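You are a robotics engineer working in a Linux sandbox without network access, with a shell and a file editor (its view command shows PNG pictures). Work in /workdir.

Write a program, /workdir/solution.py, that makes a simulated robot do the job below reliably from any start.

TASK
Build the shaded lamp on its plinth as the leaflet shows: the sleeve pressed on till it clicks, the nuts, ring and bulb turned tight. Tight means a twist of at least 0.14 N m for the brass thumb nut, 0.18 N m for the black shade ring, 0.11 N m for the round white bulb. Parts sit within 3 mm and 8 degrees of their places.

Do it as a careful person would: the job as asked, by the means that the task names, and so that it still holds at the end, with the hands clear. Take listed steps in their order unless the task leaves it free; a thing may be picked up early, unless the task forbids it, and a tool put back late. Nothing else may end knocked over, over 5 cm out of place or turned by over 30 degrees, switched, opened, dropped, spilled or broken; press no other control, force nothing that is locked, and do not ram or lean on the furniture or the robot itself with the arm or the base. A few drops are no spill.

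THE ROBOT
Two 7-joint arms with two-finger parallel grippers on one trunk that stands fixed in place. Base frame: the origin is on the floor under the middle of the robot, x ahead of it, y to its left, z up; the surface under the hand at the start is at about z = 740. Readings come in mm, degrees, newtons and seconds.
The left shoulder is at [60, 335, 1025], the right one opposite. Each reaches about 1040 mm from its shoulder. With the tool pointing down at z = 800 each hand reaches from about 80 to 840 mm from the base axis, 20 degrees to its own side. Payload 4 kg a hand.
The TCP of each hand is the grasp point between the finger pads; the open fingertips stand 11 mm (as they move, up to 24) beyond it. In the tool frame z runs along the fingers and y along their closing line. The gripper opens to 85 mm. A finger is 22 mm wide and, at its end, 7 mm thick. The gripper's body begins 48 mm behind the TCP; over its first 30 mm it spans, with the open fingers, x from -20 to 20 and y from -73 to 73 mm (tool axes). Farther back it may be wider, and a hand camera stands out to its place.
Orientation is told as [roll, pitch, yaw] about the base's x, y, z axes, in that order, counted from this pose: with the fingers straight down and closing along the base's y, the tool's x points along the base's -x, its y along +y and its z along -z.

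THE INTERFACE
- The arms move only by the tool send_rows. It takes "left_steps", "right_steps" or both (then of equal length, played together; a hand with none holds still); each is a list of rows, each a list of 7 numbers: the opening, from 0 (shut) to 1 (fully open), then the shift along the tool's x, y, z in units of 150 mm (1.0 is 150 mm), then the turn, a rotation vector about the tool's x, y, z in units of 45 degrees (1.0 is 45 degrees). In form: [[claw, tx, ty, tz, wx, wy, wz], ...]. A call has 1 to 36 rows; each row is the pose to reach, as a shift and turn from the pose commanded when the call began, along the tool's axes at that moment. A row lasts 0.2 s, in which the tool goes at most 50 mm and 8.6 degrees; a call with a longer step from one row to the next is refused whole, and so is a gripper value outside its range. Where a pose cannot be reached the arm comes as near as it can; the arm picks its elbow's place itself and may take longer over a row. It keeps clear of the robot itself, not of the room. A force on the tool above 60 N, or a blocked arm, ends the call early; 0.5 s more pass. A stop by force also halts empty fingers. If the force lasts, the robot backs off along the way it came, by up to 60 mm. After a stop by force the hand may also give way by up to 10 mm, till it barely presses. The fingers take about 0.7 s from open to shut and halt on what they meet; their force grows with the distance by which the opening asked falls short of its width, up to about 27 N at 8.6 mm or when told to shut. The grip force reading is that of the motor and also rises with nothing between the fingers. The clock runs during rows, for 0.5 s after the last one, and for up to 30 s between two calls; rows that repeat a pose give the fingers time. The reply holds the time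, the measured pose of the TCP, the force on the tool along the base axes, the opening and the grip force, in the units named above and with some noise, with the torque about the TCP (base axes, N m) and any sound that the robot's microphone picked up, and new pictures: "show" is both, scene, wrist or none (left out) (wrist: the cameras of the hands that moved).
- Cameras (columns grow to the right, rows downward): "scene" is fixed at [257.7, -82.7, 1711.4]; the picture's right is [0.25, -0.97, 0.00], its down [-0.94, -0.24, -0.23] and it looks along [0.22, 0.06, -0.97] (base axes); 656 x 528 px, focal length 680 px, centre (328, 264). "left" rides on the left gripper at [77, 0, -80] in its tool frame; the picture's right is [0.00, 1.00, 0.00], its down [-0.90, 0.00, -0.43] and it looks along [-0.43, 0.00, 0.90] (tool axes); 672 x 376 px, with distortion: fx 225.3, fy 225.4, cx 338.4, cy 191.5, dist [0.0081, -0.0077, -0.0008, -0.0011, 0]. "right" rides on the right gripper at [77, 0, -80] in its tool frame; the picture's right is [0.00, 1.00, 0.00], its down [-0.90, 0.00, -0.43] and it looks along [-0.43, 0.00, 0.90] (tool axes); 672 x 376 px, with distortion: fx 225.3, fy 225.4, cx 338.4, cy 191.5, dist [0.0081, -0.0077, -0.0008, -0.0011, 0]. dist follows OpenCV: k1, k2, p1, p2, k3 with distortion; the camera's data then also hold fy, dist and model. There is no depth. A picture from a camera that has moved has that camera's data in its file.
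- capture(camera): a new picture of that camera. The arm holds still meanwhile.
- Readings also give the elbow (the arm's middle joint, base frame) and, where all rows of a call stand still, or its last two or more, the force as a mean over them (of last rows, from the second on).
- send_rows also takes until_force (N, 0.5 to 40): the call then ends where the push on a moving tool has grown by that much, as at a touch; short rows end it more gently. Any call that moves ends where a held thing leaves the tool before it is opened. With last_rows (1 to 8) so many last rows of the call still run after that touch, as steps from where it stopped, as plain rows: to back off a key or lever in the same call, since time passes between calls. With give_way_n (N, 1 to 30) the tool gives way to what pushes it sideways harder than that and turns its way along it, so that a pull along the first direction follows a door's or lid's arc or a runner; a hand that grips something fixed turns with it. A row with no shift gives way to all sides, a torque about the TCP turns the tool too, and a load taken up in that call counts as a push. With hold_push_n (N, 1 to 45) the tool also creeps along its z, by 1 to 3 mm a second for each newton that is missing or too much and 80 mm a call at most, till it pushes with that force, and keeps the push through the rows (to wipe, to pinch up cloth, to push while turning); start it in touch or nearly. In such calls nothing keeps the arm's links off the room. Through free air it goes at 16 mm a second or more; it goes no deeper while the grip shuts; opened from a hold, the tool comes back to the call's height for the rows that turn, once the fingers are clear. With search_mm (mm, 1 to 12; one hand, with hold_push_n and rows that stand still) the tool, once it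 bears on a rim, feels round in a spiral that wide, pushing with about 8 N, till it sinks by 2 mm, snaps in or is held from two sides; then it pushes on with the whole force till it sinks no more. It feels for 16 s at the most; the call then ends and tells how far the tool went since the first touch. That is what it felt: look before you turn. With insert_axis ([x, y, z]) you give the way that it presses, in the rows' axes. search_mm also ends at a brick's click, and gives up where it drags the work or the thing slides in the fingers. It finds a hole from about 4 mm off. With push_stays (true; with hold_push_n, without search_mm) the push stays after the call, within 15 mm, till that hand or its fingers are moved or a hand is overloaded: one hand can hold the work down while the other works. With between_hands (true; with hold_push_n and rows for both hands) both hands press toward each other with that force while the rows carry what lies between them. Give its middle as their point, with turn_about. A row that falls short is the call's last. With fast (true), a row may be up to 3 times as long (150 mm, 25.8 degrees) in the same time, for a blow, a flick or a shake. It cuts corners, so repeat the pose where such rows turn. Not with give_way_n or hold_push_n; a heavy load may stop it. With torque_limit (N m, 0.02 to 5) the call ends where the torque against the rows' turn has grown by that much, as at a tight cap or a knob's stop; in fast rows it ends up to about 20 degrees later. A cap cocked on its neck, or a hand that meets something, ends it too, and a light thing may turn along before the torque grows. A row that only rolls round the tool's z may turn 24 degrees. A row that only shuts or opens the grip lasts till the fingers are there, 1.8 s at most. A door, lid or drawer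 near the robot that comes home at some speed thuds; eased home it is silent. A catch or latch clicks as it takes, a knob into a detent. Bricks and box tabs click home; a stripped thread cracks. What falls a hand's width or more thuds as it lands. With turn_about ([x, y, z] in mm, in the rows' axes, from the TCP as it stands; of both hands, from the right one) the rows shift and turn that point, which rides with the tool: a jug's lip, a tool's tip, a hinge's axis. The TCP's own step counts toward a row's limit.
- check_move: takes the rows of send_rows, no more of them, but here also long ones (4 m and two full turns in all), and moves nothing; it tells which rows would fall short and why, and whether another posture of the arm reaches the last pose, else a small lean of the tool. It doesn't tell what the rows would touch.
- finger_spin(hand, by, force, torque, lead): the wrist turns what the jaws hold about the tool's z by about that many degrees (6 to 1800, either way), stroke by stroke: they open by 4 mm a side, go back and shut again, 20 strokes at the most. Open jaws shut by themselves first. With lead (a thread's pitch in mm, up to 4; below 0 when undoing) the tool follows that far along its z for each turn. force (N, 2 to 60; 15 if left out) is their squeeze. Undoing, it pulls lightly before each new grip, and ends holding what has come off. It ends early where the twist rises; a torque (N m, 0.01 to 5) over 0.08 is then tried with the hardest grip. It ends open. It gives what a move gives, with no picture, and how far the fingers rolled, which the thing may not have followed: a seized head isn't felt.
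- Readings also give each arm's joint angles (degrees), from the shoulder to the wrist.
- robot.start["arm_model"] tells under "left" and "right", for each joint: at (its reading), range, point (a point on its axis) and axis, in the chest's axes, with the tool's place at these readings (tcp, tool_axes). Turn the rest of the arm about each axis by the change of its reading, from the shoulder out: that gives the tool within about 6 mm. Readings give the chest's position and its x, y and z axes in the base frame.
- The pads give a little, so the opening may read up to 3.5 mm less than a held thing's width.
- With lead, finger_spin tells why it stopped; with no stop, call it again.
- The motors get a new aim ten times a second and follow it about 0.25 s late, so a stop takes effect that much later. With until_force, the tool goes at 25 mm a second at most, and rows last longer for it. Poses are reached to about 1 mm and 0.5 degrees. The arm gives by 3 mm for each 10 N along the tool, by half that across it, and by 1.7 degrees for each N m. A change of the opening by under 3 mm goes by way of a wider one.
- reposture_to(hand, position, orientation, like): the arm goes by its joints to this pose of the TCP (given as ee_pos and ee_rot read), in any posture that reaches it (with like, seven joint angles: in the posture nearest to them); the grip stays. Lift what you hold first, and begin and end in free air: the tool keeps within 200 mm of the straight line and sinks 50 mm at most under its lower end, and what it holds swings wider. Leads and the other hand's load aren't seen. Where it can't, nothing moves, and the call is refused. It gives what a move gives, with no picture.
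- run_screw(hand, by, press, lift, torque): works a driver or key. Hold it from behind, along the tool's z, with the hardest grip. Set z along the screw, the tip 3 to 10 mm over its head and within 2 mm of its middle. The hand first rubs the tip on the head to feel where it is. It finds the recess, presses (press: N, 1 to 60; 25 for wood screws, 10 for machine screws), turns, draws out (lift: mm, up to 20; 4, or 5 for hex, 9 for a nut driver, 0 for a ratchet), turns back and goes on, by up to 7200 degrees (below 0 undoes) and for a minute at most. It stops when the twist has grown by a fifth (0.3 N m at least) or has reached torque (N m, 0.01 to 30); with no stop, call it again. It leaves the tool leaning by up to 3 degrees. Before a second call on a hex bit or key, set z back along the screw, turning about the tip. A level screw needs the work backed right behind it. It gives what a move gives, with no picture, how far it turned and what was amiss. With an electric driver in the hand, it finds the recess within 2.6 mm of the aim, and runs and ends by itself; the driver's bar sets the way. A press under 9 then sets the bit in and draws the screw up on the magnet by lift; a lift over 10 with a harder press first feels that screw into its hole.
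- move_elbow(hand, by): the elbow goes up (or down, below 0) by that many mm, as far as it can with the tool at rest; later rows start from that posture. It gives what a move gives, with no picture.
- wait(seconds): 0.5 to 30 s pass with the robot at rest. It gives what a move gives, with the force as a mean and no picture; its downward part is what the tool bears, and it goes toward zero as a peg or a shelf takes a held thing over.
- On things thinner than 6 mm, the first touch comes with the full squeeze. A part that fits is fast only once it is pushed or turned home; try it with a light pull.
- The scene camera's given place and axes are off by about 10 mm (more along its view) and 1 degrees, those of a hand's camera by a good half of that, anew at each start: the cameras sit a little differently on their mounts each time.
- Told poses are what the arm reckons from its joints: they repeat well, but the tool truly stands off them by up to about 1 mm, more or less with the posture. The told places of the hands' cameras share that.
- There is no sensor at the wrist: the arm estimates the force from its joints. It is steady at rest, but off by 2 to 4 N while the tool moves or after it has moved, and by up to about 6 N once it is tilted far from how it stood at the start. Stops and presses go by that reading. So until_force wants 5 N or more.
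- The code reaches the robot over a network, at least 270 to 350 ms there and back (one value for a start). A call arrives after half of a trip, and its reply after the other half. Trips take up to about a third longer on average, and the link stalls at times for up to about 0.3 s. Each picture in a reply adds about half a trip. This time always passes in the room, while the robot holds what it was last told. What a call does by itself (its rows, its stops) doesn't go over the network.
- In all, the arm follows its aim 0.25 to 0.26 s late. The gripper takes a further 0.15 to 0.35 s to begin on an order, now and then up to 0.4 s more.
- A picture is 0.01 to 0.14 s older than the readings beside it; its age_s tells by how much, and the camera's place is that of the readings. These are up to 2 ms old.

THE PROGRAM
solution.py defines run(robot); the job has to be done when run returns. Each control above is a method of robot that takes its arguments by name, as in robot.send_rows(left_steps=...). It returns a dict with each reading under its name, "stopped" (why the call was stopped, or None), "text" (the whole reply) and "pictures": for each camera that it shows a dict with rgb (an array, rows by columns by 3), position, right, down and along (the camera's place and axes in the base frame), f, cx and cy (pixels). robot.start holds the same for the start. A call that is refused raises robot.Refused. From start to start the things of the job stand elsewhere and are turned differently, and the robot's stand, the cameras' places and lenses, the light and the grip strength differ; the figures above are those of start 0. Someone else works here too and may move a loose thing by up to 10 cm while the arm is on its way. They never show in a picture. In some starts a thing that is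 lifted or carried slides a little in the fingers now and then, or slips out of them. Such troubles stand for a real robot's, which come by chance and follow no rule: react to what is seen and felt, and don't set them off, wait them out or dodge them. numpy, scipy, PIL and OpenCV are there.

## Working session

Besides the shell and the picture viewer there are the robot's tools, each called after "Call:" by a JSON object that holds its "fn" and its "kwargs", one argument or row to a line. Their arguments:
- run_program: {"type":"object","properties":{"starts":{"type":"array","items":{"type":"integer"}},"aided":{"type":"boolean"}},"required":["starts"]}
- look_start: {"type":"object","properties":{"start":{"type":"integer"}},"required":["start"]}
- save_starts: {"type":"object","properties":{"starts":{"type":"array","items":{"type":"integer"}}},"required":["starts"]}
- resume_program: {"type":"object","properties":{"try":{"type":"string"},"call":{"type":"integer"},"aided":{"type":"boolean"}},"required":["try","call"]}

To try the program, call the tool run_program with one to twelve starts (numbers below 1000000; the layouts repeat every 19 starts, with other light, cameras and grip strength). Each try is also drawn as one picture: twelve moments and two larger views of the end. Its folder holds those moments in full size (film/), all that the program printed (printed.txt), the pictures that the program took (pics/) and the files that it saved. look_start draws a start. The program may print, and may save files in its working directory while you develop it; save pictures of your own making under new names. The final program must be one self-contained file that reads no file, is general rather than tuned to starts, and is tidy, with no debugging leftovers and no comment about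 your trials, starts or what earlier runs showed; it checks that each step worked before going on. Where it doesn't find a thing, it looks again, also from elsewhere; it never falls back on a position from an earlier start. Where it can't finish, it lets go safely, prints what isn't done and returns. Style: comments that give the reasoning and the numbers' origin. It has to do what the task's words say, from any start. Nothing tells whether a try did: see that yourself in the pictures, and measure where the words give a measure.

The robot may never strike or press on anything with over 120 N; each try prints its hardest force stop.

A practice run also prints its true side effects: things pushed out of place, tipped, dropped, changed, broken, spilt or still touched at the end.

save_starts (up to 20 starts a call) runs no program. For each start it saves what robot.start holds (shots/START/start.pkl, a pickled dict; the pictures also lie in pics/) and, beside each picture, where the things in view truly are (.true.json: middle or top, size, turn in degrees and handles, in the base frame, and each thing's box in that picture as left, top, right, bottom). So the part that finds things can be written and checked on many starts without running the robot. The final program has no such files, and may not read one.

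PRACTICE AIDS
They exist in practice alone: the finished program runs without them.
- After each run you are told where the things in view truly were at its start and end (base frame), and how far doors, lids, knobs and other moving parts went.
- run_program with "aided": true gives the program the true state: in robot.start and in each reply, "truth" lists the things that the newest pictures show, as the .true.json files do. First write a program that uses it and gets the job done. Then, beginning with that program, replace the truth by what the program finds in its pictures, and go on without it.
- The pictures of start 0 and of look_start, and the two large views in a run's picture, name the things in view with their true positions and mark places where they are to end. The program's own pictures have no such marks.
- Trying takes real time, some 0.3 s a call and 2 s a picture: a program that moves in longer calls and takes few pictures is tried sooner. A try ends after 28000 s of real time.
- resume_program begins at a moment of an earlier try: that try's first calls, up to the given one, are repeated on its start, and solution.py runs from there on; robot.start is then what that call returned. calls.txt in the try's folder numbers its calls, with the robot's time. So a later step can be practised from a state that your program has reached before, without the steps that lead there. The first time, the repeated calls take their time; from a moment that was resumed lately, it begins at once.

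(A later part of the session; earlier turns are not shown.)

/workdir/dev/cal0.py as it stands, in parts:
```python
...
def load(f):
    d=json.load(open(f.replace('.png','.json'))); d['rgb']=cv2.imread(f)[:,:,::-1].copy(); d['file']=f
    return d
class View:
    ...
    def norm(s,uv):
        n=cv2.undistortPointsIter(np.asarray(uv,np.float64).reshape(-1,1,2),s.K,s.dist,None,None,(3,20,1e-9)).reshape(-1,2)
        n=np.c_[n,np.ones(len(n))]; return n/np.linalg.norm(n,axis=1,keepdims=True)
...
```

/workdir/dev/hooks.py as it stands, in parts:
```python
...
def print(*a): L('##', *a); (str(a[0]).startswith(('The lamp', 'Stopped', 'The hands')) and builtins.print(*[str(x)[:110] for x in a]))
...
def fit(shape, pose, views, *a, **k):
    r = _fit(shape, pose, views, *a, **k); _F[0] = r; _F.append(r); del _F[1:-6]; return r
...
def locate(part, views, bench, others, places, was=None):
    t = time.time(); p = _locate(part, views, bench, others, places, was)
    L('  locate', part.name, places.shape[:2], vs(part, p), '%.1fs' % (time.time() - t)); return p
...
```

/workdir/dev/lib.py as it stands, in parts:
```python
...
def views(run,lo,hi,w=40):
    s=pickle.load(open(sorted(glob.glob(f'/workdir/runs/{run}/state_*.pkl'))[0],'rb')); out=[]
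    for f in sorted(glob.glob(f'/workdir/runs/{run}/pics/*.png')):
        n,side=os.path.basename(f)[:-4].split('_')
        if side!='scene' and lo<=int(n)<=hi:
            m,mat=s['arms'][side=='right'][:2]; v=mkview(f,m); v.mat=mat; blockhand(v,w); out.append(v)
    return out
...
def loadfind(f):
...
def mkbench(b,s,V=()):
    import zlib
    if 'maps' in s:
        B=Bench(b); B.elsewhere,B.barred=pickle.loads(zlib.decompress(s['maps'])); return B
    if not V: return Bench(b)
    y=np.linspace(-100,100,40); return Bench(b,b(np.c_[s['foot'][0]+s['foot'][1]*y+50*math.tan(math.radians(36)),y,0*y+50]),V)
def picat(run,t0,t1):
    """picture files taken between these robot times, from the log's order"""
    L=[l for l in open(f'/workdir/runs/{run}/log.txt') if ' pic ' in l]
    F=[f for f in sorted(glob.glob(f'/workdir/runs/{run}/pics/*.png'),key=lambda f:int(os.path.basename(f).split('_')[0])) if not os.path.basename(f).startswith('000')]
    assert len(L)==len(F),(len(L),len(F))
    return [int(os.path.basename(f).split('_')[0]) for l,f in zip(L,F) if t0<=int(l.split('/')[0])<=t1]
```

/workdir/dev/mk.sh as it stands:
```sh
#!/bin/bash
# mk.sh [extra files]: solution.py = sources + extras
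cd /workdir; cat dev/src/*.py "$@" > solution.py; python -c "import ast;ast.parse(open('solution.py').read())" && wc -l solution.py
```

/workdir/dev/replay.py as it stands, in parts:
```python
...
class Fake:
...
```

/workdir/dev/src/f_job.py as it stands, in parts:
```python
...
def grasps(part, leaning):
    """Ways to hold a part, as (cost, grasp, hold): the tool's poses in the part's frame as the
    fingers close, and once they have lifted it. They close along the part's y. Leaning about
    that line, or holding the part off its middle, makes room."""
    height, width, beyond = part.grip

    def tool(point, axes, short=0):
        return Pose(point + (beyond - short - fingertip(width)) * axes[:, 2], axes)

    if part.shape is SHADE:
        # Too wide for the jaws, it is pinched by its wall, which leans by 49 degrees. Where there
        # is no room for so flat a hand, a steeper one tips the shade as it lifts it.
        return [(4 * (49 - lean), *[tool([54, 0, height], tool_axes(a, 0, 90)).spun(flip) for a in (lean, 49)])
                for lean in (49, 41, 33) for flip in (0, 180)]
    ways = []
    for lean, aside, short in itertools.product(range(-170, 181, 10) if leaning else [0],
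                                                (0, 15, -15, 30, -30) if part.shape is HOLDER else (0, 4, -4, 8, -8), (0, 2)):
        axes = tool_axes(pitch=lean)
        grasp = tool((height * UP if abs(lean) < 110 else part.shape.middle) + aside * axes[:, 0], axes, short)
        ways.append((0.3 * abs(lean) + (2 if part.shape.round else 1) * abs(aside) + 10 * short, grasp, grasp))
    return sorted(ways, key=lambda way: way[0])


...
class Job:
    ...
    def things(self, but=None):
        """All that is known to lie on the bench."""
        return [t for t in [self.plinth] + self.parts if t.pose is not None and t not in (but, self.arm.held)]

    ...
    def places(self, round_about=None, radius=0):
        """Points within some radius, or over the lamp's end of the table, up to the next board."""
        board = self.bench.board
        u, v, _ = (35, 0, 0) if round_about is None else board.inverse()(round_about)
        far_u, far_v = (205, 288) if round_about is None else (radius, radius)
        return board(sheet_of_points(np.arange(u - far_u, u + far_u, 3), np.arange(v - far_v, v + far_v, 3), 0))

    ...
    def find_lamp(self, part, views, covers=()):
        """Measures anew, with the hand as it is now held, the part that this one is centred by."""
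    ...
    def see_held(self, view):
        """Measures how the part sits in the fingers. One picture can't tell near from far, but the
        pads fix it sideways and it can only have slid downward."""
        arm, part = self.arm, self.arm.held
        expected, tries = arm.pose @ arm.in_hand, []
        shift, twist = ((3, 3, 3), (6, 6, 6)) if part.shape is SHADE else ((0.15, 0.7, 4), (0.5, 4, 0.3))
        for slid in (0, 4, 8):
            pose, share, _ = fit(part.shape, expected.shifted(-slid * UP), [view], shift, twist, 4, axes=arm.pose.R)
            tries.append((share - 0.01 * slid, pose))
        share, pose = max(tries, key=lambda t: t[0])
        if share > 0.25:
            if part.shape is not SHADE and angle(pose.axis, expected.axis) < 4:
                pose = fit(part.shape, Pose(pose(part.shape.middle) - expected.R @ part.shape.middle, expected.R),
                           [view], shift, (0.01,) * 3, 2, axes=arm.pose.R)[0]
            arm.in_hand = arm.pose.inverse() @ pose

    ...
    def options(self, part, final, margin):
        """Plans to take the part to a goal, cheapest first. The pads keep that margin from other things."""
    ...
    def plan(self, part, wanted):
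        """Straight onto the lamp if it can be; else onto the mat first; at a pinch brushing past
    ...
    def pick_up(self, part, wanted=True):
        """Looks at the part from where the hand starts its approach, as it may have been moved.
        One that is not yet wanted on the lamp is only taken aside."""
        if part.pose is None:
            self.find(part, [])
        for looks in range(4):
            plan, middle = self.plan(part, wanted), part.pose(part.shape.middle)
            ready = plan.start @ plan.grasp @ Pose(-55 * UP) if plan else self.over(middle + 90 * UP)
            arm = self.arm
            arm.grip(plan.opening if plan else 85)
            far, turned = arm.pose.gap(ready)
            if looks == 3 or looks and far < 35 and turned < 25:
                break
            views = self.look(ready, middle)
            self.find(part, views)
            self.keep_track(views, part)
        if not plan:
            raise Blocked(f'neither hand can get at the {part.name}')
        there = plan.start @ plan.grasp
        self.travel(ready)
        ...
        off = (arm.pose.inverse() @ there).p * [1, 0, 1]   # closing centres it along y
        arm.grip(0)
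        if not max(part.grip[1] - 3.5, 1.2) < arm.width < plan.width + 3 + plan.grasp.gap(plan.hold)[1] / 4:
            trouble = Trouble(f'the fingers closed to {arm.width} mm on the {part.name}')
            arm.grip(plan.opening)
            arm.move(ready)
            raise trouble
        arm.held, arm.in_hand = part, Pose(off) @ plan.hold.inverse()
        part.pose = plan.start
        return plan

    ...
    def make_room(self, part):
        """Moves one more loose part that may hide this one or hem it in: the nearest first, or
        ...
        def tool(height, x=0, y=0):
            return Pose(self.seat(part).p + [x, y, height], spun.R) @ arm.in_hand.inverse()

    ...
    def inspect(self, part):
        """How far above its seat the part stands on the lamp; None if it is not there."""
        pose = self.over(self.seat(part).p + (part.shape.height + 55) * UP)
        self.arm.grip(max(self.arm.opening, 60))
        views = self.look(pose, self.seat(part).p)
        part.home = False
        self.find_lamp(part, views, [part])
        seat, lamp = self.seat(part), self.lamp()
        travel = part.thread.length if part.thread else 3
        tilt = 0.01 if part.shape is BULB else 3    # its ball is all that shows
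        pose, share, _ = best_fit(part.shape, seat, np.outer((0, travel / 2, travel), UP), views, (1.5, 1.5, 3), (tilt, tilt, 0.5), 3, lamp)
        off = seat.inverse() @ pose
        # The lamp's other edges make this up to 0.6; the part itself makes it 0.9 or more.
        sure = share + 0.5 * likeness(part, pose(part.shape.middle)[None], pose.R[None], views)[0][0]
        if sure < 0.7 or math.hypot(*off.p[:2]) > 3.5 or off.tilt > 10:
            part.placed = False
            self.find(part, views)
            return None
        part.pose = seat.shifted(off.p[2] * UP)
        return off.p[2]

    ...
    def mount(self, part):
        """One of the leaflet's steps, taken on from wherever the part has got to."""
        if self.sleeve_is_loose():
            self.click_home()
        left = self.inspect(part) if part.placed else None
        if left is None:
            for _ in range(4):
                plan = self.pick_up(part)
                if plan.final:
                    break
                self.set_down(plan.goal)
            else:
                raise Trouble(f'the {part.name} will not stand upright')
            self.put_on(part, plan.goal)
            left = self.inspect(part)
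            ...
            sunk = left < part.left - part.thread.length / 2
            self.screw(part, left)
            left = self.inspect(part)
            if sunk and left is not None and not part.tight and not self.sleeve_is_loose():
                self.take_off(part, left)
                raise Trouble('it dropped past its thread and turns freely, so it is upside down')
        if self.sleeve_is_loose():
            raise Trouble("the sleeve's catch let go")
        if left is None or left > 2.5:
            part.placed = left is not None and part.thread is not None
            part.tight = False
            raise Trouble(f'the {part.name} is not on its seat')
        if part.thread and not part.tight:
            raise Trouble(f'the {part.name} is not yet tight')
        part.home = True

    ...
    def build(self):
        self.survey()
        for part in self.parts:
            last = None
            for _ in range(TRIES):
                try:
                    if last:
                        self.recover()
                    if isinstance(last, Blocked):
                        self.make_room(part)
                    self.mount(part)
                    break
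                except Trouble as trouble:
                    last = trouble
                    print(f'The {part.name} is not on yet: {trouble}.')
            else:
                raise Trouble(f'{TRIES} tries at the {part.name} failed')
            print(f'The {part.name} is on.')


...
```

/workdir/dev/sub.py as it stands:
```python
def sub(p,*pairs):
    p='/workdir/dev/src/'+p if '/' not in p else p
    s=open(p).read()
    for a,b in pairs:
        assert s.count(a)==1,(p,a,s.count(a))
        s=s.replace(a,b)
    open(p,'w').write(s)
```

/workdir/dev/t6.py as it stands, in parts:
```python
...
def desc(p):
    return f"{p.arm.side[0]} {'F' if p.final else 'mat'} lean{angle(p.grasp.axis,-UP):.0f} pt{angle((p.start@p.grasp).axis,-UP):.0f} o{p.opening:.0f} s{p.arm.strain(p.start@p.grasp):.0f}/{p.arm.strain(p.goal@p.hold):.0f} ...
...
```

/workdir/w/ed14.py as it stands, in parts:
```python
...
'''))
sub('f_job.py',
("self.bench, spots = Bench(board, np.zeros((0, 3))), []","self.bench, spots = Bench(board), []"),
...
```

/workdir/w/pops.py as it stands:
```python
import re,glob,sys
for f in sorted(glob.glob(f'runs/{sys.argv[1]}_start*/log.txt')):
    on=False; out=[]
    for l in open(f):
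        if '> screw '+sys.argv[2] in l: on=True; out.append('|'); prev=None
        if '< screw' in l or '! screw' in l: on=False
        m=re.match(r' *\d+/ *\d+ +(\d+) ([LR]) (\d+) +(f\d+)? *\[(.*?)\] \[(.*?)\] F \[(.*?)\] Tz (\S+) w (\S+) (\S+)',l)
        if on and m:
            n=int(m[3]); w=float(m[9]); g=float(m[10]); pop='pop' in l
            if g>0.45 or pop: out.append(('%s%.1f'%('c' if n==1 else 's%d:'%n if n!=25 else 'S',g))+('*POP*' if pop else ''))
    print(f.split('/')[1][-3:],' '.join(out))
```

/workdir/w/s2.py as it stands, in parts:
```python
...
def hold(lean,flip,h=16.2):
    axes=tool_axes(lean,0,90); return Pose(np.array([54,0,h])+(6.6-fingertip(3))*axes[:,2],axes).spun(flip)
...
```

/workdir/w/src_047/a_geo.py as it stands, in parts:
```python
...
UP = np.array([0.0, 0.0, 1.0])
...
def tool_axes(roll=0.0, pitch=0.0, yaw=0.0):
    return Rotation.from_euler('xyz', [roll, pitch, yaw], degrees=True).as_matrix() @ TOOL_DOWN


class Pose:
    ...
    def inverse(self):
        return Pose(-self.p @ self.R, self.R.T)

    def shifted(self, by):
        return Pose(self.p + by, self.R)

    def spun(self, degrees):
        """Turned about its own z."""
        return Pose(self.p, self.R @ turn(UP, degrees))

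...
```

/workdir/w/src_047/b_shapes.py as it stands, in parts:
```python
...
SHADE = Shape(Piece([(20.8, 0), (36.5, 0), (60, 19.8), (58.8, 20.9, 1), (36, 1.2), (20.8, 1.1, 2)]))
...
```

```bash
cd /workdir && sed -i '/^for name,S,lean/,$d' w/s2.py && cat >> w/s2.py <<'E'
for name,step,reach in (('4',4,4),('4r5',4,5),('5',5,4),('3',3,4)):
    E=[];Sh=[]
    for run,v,true,_ in cases:
        exp=min((v.tool@hold(47,f).inverse() for f in (0,180)),key=lambda p:np.linalg.norm(p(SHADE.middle)-true))
        offs=[0*UP]+[step*s*a for a in np.eye(3) for s in (1,-1)]+[-8*UP]
        p,s,_=max((fit(SHADE,exp.shifted(o),[v],(3,)*3,(6,)*3,reach,axes=v.tool.R) for o in offs),key=lambda f:f[1])
        E.append(np.linalg.norm((p(SHADE.middle)-true)[:2])); Sh.append(s)
    print(name,np.round(E,1).tolist(),'mean',np.mean(E).round(2),'share',np.min(Sh).round(2),np.mean(Sh).round(2))
E
python w/s2.py; grep -A8 "put_on shade$" runs/047_start207/log.txt | cut -c1-200 | head -12;  grep -B8 "put_on shade$" runs/047_start207/log.txt | cut -c1-200 | head -12
```

```text
['2', '3', '1', '2', '2', '2', '2', '2', '3', '2', '2', '2', '2', '2', '2', '2', '2', '2', '2', '3']
4 [0.3, 1.9, 0.2, 1.0, 2.9, 0.7, 0.1, 1.3, 1.3, 1.7, 3.7, 0.7, 3.0, 1.4, 0.2, 2.8, 1.2, 0.5, 1.1, 1.3] mean 1.36 share 0.7 0.83
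4r5 [0.3, 1.8, 0.2, 0.9, 3.0, 0.7, 0.1, 1.1, 1.2, 1.7, 3.7, 0.8, 3.0, 1.6, 0.2, 2.8, 1.2, 0.6, 1.0, 1.3] mean 1.36 share 0.71 0.83
5 [0.3, 1.9, 0.3, 1.0, 3.0, 0.6, 0.1, 1.1, 1.5, 1.9, 3.7, 0.7, 3.1, 1.4, 0.2, 2.8, 1.2, 0.7, 1.1, 1.0] mean 1.38 share 0.68 0.82
3 [0.4, 1.9, 0.2, 1.2, 2.9, 0.7, 0.1, 1.1, 1.2, 1.7, 3.7, 0.7, 3.0, 1.4, 0.2, 2.9, 1.2, 0.5, 1.1, 1.3] mean 1.36 share 0.71 0.83
1191/1859  > put_on shade
1193/1864    623 R 9  [371.7, -82.5, 874.3] [-49.1, 0.2, 73.8] F [-0.4, -1.4, -1.0] Tz 0.3 w 1.7 30.9 j [92, 105]  
1193/1865    pic right
1196/1869    625 R 7  [344.9, 42.4, 875.0] [-48.9, -0.2, 74.0] F [-1.2, -3.3, -1.1] Tz 0.6 w 1.7 31.7 j [98, 114]  
1196/1871    pic right
1198/1874    627 R 4  [361.5, -19.8, 875.0] [-48.8, -0.1, 73.8] F [-0.6, -1.3, -1.5] Tz 0.39 w 1.7 30.7 j [95, 110]  
1198/1875    pic right
1198/1875  > see_held
1198/1875  < see_held moved [2.7, -1.1, 5.2] 3.5deg shares [0.81, 0.79, 0.6, 0.16] [429.7, -43.1, 854.8] tilt 3 | err [0.7, 0.9, -0.2] true tilt 3
1182/1848    617 R 2  [358.9, -139.5, 816.4] [-48.9, 0.2, 44.8] F [-0.6, -1.8, 0.1] Tz 0.4 w 9.2 0.1 j [94, 89]  
1182/1850    pic right
1182/1851   locate shade (87, 87) [436.6, -216.6, 762.5] tilt 0 | err [0.6, 0.4, -0.5] true tilt 0 1.0s
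1182/1851  > plan shade
1182/1852  < plan right final True lean 49 grasp [67.6, -0.0, 28.0] open 10 picktilt 49 posture [90.9, 74.6, -13.9, 371.1] -> [426.2, -39.4, 806.2] tilt 0 posture [107.1, 76.0, -9.2, 386.9]
1185/1853    620 R 1  [358.7, -139.9, 816.4] [-48.9, 0.0, 44.9] F [0.2, -0.4, -0.7] Tz 0.24 w 9.2 0.0 j [93, 89]  
1189/1857    621 R 14 f9 [389.1, -168.4, 779.6] [-49.0, 0.0, 44.9] F [-1.3, -0.6, 0.5] Tz 0.44 w 9.2 0.2 j [91, 87]  
1191/1859    622 R 1  [389.0, -168.2, 779.8] [-48.9, 0.0, 44.9] F [-0.3, -1.2, -0.3] Tz 0.4 w 2.0 31.5 j [91, 87]  
1191/1859  > put_on shade
```

```bash
cd /workdir && cat > w/ed15.py <<'E'
import sys; sys.path.insert(0,'/workdir/dev')
from sub import sub
sub('f_job.py',
("which leans by 49 degrees.","which leans by 47 degrees."),
('''        return [(4 * (49 - lean), *[tool([54, 0, height], tool_axes(a, 0, 90)).spun(flip) for a in (lean, 49)])
                for lean in (49, 41, 33) for flip in (0, 180)]''',
'''        return [(4 * (47 - lean), *[tool([54, 0, height], tool_axes(a, 0, 90)).spun(flip) for a in (lean, 47)])
                for lean in (47, 40, 33) for flip in (0, 180)]'''),
('''        pads fix it sideways and it can only have slid downward."""''',
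'''        pads fix it sideways and it can only have slid downward. Only the pinched shade is free
        to lie off in any way."""'''),
('''        for slid in (0, 4, 8):
            pose, share, _ = fit(part.shape, expected.shifted(-slid * UP), [view], shift, twist, 4, axes=arm.pose.R)
            tries.append((share - 0.01 * slid, pose))
''','''        for slid in [0 * UP, -8 * UP, *(4 * np.vstack([np.eye(3), -np.eye(3)]) if part.shape is SHADE else [-4 * UP])]:
            pose, share, _ = fit(part.shape, expected.shifted(slid), [view], shift, twist, 4, axes=arm.pose.R)
            tries.append((share - 0.01 * np.linalg.norm(slid), pose))
'''),
('''        One that is not yet wanted on the lamp is only taken aside."""''',
'''        One that is not yet wanted on the lamp is only taken aside; one on the lamp has just been seen."""'''),
("            if looks == 3 or looks and far < 35 and turned < 25:","            if part.placed or looks == 3 or looks and far < 35 and turned < 25:"),
('''        part.pose = plan.start
        return plan''','''        part.pose, part.placed = plan.start, False
        return plan'''),
('''        left = self.inspect(part) if part.placed else None
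        if left is None:
            for _ in range(4):''','''        # Heights are seen to about 1 mm. A part with no thread either drops home or stays on a rim, 8 mm or more up.
        near = 2.5 if part.thread else 4.5
        left = self.inspect(part) if part.placed else None
        if left is None or left > near and not part.thread:
            for _ in range(4):'''),
('''        if left is None or left > 2.5:
            part.placed = left is not None and part.thread is not None
            part.tight = False''','''        if left is None or left > near:
            part.tight = False'''),
('''                    if isinstance(last, Blocked):
                        self.make_room(part)
''','''                    if isinstance(last, Blocked):
                        self.make_room(part)
                        part.placed = part.pose is None     # it may be on the lamp after all
'''))
E
python w/ed15.py && grep -n "placed" dev/src/*.py
```

```text
dev/src/b_shapes.py:50:    placed: bool = False    # it has been put on the lamp
dev/src/f_job.py:383:            if part.placed or looks == 3 or looks and far < 35 and turned < 25:
dev/src/f_job.py:407:        part.pose, part.placed = plan.start, False
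dev/src/f_job.py:466:                part.placed, part.tight, part.left = True, False, level - short
dev/src/f_job.py:494:            part.placed = False
dev/src/f_job.py:591:        part.pose, part.placed = part.pose @ over, False
dev/src/f_job.py:596:        return any(part.placed for part in self.parts if part.shape is SLEEVE) and not self.link.clicked
dev/src/f_job.py:601:        part = [part for part in self.parts if part.placed and part.shape in (SLEEVE, RING, BULB)][-1]
dev/src/f_job.py:629:        left = self.inspect(part) if part.placed else None
dev/src/f_job.py:662:                part.placed, part.left = True, part.thread.length if part.thread else 0     # it may have fallen into place
dev/src/f_job.py:679:                        part.placed = part.pose is None     # it may be on the lamp after all
```

```bash
cd /workdir && python - <<'E'
import sys; sys.path.insert(0,'dev')
from sub import sub
sub('f_job.py',("self.find_lamp(part, views, [part])","self.find_lamp(part, views, [part] if part.pose else [])"))
E
cat dev/t6.py; ls runs/047_start206/*.pkl | tr '\n' ' '
```

```text
exec(open('/workdir/dev/replay.py').read())
def loadjob(st):
    job=Job(Fake(rundir(st))); s=pickle.load(open(f'/workdir/w/survey{st}.pkl','rb')); b=Pose(*s['board'])
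    y=np.linspace(-100,100,40); job.bench=Bench(b,b(np.c_[s['foot'][0]+s['foot'][1]*y+50*math.tan(math.radians(36)),y,0*y+50]))
    for t,(n,p) in zip([job.plinth]+job.parts,s['things']): t.pose=None if p is None else Pose(*p)
    for a in job.arms:
        a.link.reading[a.side+'_ee_pos']=a.rest.p; a.link.reading[a.side+'_ee_rot']=[0,0,70*a.out]
    return job
def desc(p):
    return f"{p.arm.side[0]} {'F' if p.final else 'mat'} lean{angle(p.grasp.axis,-UP):.0f} pt{angle((p.start@p.grasp).axis,-UP):.0f} o{p.opening:.0f} s{p.arm.strain(p.start@p.grasp):.0f}/{p.arm.strain(p.goal@p.hold):.0f}"+('' if p.final else f' gt{p.goal.tilt:.0f}')
if __name__=='__main__':
  for st in map(int,sys.argv[1:]):
    job=loadjob(st); out=[]; t0=time.time()
    for part in job.parts:
        if part.pose is None: out.append(part.name+' UNKNOWN')
        else:
          s=f'{part.name}({part.pose.tilt:.0f}):'
          for k in range(4):
            for final in (False,) if part.shape is NUT and part.pose.tilt>12 else (True,False):
                o=job.options(part,final,1.5)
                if o: break
            if not o: s+=' NONE'; break
            p=o[0]; job.arm=p.arm; s+=' '+desc(p)+f' n{len(o)};'
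            if p.final: break
            part.pose=p.goal if p.goal.tilt>20 else Pose([*p.goal.p[:2],752],job.bench.board.R)
          if not (k==0 and o and p.final and angle(p.grasp.axis,-UP)<1 and len(o)>5): out.append(s)
        part.pose=job.seat(part); part.home=True
    print(st,st%19,'plinth',job.plinth.pose.p[:2].round(),'%.0fs'%(time.time()-t0),*['\n    '+x for x in out],flush=True)
runs/047_start206/find_114.pkl runs/047_start206/find_131.pkl runs/047_start206/find_230.pkl runs/047_start206/find_301.pkl runs/047_start206/find_72.pkl runs/047_start206/find_88.pkl runs/047_start206/find_97.pkl runs/047_start206/state_222.pkl runs/047_start206/state_310.pkl runs/047_start206/state_34.pkl runs/047_start206/state_390.pkl runs/047_start206/state_470.pkl runs/047_start206/state_549.pkl runs/047_start206/state_629.pkl runs/047_start206/state_64.pkl runs/047_start206/state_691.pkl runs/047_start206/state_753.pkl runs/047_start206/state_80.pkl 
```

```bash
cd /workdir && cat > w/l3.py <<'E'
__name__='x'
exec(open('/workdir/dev/t6.py').read())
run='047_start206'; j,part,V,T=loadfind(f'runs/{run}/find_230.pkl'); s=pickle.load(open(f'runs/{run}/state_222.pkl','rb'))
j.bench=mkbench(j.bench.board,s,views(run,1,44,85)); was=part.pose; part.pose=None
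p=locate(part,V,j.bench,j.things(),j.places(was(part.shape.middle),130),was); print(p and (p.p,p.tilt),err(part,p,T))
lo,hi=picat(run,543,652)[0],picat(run,543,652)[-1]
W=views(run,lo,hi,85); q=locate(part,W[:7],j.bench,j.things(),j.places()); print(q and (q.p,q.tilt))
job=Job(Fake(f'/workdir/runs/{run}')); job.bench,job.parts,job.plinth=j.bench,j.parts,j.plinth
for a in job.arms: a.link.reading[a.side+'_ee_pos']=a.rest.p; a.link.reading[a.side+'_ee_rot']=[0,0,70*a.out]
for d in ([0,0,0],[30,0,0],[0,15,0],[0,-8,0],[-30,-8,0]):
  part.pose=p.shifted(d)
  for final in (True,False):
    o=job.options(part,final,1.5); print(d,final,len(o),o and desc(o[0]),o and (o[0].start@o[0].grasp).R[:,[0,2]].T.round(2).tolist())
E
python w/l3.py
```

```text
(array([661.17680094, 241.35732778, 739.99014334]), 0.05215240142251908) (np.float64(0.39492751391714265), 0.05215240142251908, 0)
(array([660.2999365 , 242.14331554, 739.99013822]), 0.05210638325524398)
[0, 0, 0] True 0 [] []
[0, 0, 0] False 156 l mat lean20 pt20 o40 s0/0 gt0 [[0.0, -0.94, 0.34], [0.0, -0.34, -0.94]]
[30, 0, 0] True 0 [] []
[30, 0, 0] False 120 l mat lean20 pt20 o40 s0/0 gt0 [[-0.0, 0.94, -0.34], [0.0, -0.34, -0.94]]
[0, 15, 0] True 12 l F lean0 pt0 o40 s31/0 [[-0.5, 0.87, 0.0], [-0.0, 0.0, -1.0]]
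[0, 15, 0] False 74 l mat lean10 pt10 o40 s0/0 gt0 [[0.0, -0.98, 0.17], [0.0, -0.17, -0.98]]
[0, -8, 0] True 0 [] []
[0, -8, 0] False 8 l mat lean20 pt20 o40 s0/1 gt0 [[0.0, -0.94, 0.34], [0.0, -0.34, -0.94]]
[-30, -8, 0] True 0 [] []
[-30, -8, 0] False 8 l mat lean20 pt20 o30 s0/1 gt0 [[0.0, -0.94, 0.34], [0.0, -0.34, -0.94]]
```

```bash
cd /workdir; python w/pops.py 047 bulb | cut -c1-250; for s in 203 205; do grep -n -B14 -A1 "'heard: pop" runs/047_start$s/log.txt | grep -v ' pic ' | cut -c1-210; done
```

```text
190 | c2.9 S1.9 c1.5 S1.8 c3.6 S3.7 c2.7 s5:2.0 c1.9 c8.8 s4:9.0 s2:8.8
195 | c0.8 S1.7 c2.7 S2.2 c3.2 S2.9 c3.5 s5:3.0 c1.2 c9.1 s4:8.5 s2:9.1
196 | c1.8 S2.8 c1.7 S2.2 c2.0 S1.7 c2.3 s5:2.4 c2.2 c8.9 s4:9.5 s2:9.0 c4.8 c11.5 s4:12.1 s2:11.5 c5.1 c11.3 s4:11.2 s2:11.8
197 | c2.4 S2.4 c1.0 S1.3 c2.3 S2.7 c2.6 s5:3.7 c11.4 s4:8.2 s2:7.9 c12.7 s4:12.9 s2:12.1
199 
200 | c2.2 S2.7 c1.0 S1.3 c2.4 S2.8 c1.5 s5:1.5 c11.0 s4:11.0 s2:10.7
201 | c3.0 S2.9 c1.7 S1.1 c3.4 S3.2 c0.9 s5:1.8 c5.8 s4:5.5 s2:5.8 c10.7 s4:11.3 s2:11.4
203 | c2.9 S2.6*POP* | c2.7 S2.3 c2.4 S2.4 c2.5 s5:2.6 c0.5 c7.2 s4:7.5 s2:7.4 c1.8 s9:1.5 c3.2 c10.1 s4:10.8 s2:10.5
204 | c2.5 S2.5 c2.5 S3.2 c2.2 S2.5 c2.7 s5:2.6 c1.4 c10.2 s4:10.4 s2:10.2
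205 | c2.8 S2.4 c0.6 S1.1 c2.2 c38.7 c29.4 c3.6 s5:4.1*POP* | c10.8 s4:10.9 s2:11.4
206 
207 | c3.1 S2.7 c1.5 S0.9 c2.7 S2.7 c3.3 s5:4.1 c6.5 s4:5.9 s2:6.4 c10.2 s4:10.6 s2:10.5
786-1036/1754  > find_axis bulb
787-1040/1758    576 L 16  [524.7, 59.7, 874.2] [0.2, -0.2, -66.7] F [-0.1, 0.5, -0.5] Tz 0.1 w 52.6 0.1 j [61, -126]  
788-1042/1759    577 L 2  [524.4, 59.8, 874.0] [0.0, -0.1, -82.0] F [0.6, -1.5, -3.6] Tz 0.05 w 52.6 0.0 j [61, -113]  
790-1045/1763    579 L 8  [525.1, 59.6, 874.4] [-0.2, -0.1, -172.0] F [2.5, 0.7, -0.8] Tz -0.05 w 52.6 0.0 j [59, -36]  
792-1047/1767    581 L 8  [524.7, 60.1, 874.0] [-0.1, -0.2, 98.1] F [1.6, -3.0, -0.7] Tz 0.05 w 52.6 0.0 j [60, 40]  
794-1050/1771    583 L 8  [525.6, 60.7, 874.6] [0.0, 0.1, 8.0] F [0.5, -1.5, -0.8] Tz -0.08 w 52.6 0.0 j [65, 117]  
796-1050/1773  < find_axis [525.07  59.79] was [525.1, 59.9, 807.8] z 808.1 share 0.40 [525.1, 59.8, 847.3] tilt 0 | err [0.1, -0.2, 0.3] true tilt 0
797-1056/1779    585 L 24  [525.3, 59.9, 873.8] [0.0, 0.1, -71.3] F [1.6, -3.0, -0.1] Tz 0.05 w 52.6 0.0 j [62, -122]  
798-1058/1780    586 L 1  [525.4, 59.9, 874.1] [0.0, 0.1, -71.6] F [1.7, -2.3, -0.6] Tz 0.05 w 52.6 0.1 j [62, -122]  
799-1059/1782    587 L 1  [525.1, 59.9, 874.2] [-0.1, 0.1, -71.6] F [1.4, -2.4, -0.4] Tz 0.05 w 44.9 2.9 j [62, -122]  
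800:1065/1799    588 L 25  [525.0, 59.9, 871.5] [-0.1, -0.2, -11.6] F [2.4, -0.5, -0.8] Tz 0.05 w 44.9 2.6 j [66, 134]  ['heard: pop']
801-1066/1802    589 L 1  [524.9, 59.8, 871.6] [-0.1, -0.2, -11.4] F [2.2, -0.9, 0.0] Tz 0.06 w 51.9 0.1 j [66, 134]  
713- 953/1582    525 L 25  [424.0, -39.7, 871.3] [-0.2, 0.1, -99.4] F [-1.2, 0.7, -1.2] Tz 0.0 w 52.1 0.2 j [56, -122]  
714- 955/1585    526 L 1  [424.5, -39.7, 871.5] [-0.1, 0.1, -99.6] F [0.0, 0.4, -1.4] Tz 0.02 w 44.8 0.6 j [56, -122]  
715- 961/1599    527 L 25  [424.8, -39.4, 868.8] [0.2, 0.0, -39.7] F [-0.5, 1.1, 0.7] Tz 0.02 w 44.8 1.1 j [74, 135]  
716- 962/1602    528 L 1  [424.7, -39.4, 868.4] [0.3, 0.1, -39.5] F [-0.6, 1.4, -0.9] Tz 0.06 w 51.6 0.1 j [74, 134]  
717- 968/1607    529 L 25  [424.2, -39.6, 868.9] [-0.2, 0.4, -100.3] F [-1.2, 1.2, -1.9] Tz 0.11 w 51.6 0.1 j [56, -121]  
718- 970/1609    530 L 1  [424.5, -39.7, 869.0] [-0.1, 0.2, -100.2] F [-0.1, 0.7, -0.9] Tz 0.18 w 44.8 2.2 j [56, -121]  
719- 976/1626    531 L 25  [424.7, -39.2, 865.7] [0.0, 0.3, -40.2] F [-0.6, -0.7, -0.7] Tz 0.02 w 48.1 0.1 j [74, 135]  
720- 978/1628    532 L 1  [424.6, -38.9, 865.6] [0.0, 0.3, -40.2] F [-1.5, -0.4, 0.2] Tz 0.01 w 51.3 0.1 j [74, 135]  
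721- 984/1634    533 L 26  [424.0, -39.0, 866.0] [-0.1, 0.2, -99.8] F [-0.7, -0.7, -1.7] Tz 0.12 w 51.3 0.1 j [56, -122]  
722- 985/1636    534 L 1  [424.5, -38.9, 866.4] [-0.2, 0.2, -100.0] F [-1.3, -0.3, 0.3] Tz -0.09 w 44.8 38.7 j [56, -122]  
723- 987/1638    535 L 1  [424.2, -38.7, 865.7] [-0.2, 0.2, -100.0] F [-1.0, -0.9, -2.1] Tz 0.1 w 51.6 0.1 j [56, -122]  
724- 988/1640    536 L 1  [424.7, -39.0, 866.1] [-0.2, 0.2, -100.0] F [-0.6, -0.8, -1.7] Tz -0.02 w 44.8 29.4 j [56, -122]  
725- 990/1641    537 L 1  [424.6, -39.0, 866.1] [-0.2, 0.2, -100.0] F [-0.6, -0.7, -2.1] Tz -0.03 w 52.1 0.1 j [56, -122]  
726- 991/1643    538 L 1  [424.7, -39.0, 866.2] [-0.2, 0.2, -100.0] F [-0.4, -0.6, -1.9] Tz 0.0 w 44.8 3.6 j [56, -122]  
727: 993/1648    539 L 5  [424.7, -39.2, 865.3] [-0.4, 0.2, -160.3] F [-1.9, 0.8, -1.5] Tz 0.08 w 44.8 4.1 j [56, -72]  ['heard: pop']
728- 994/1650    540 L 1  [424.7, -39.2, 865.3] [-0.4, 0.2, -160.1] F [-1.2, 1.3, -2.0] Tz 0.08 w 52.1 0.1 j [56, -72]  
```

```bash
cd /workdir && dev/mk.sh dev/hooks.py && python -m pyflakes solution.py 2>&1 | head
```

```text
1799 solution.py
python3.13: No module named pyflakes
```

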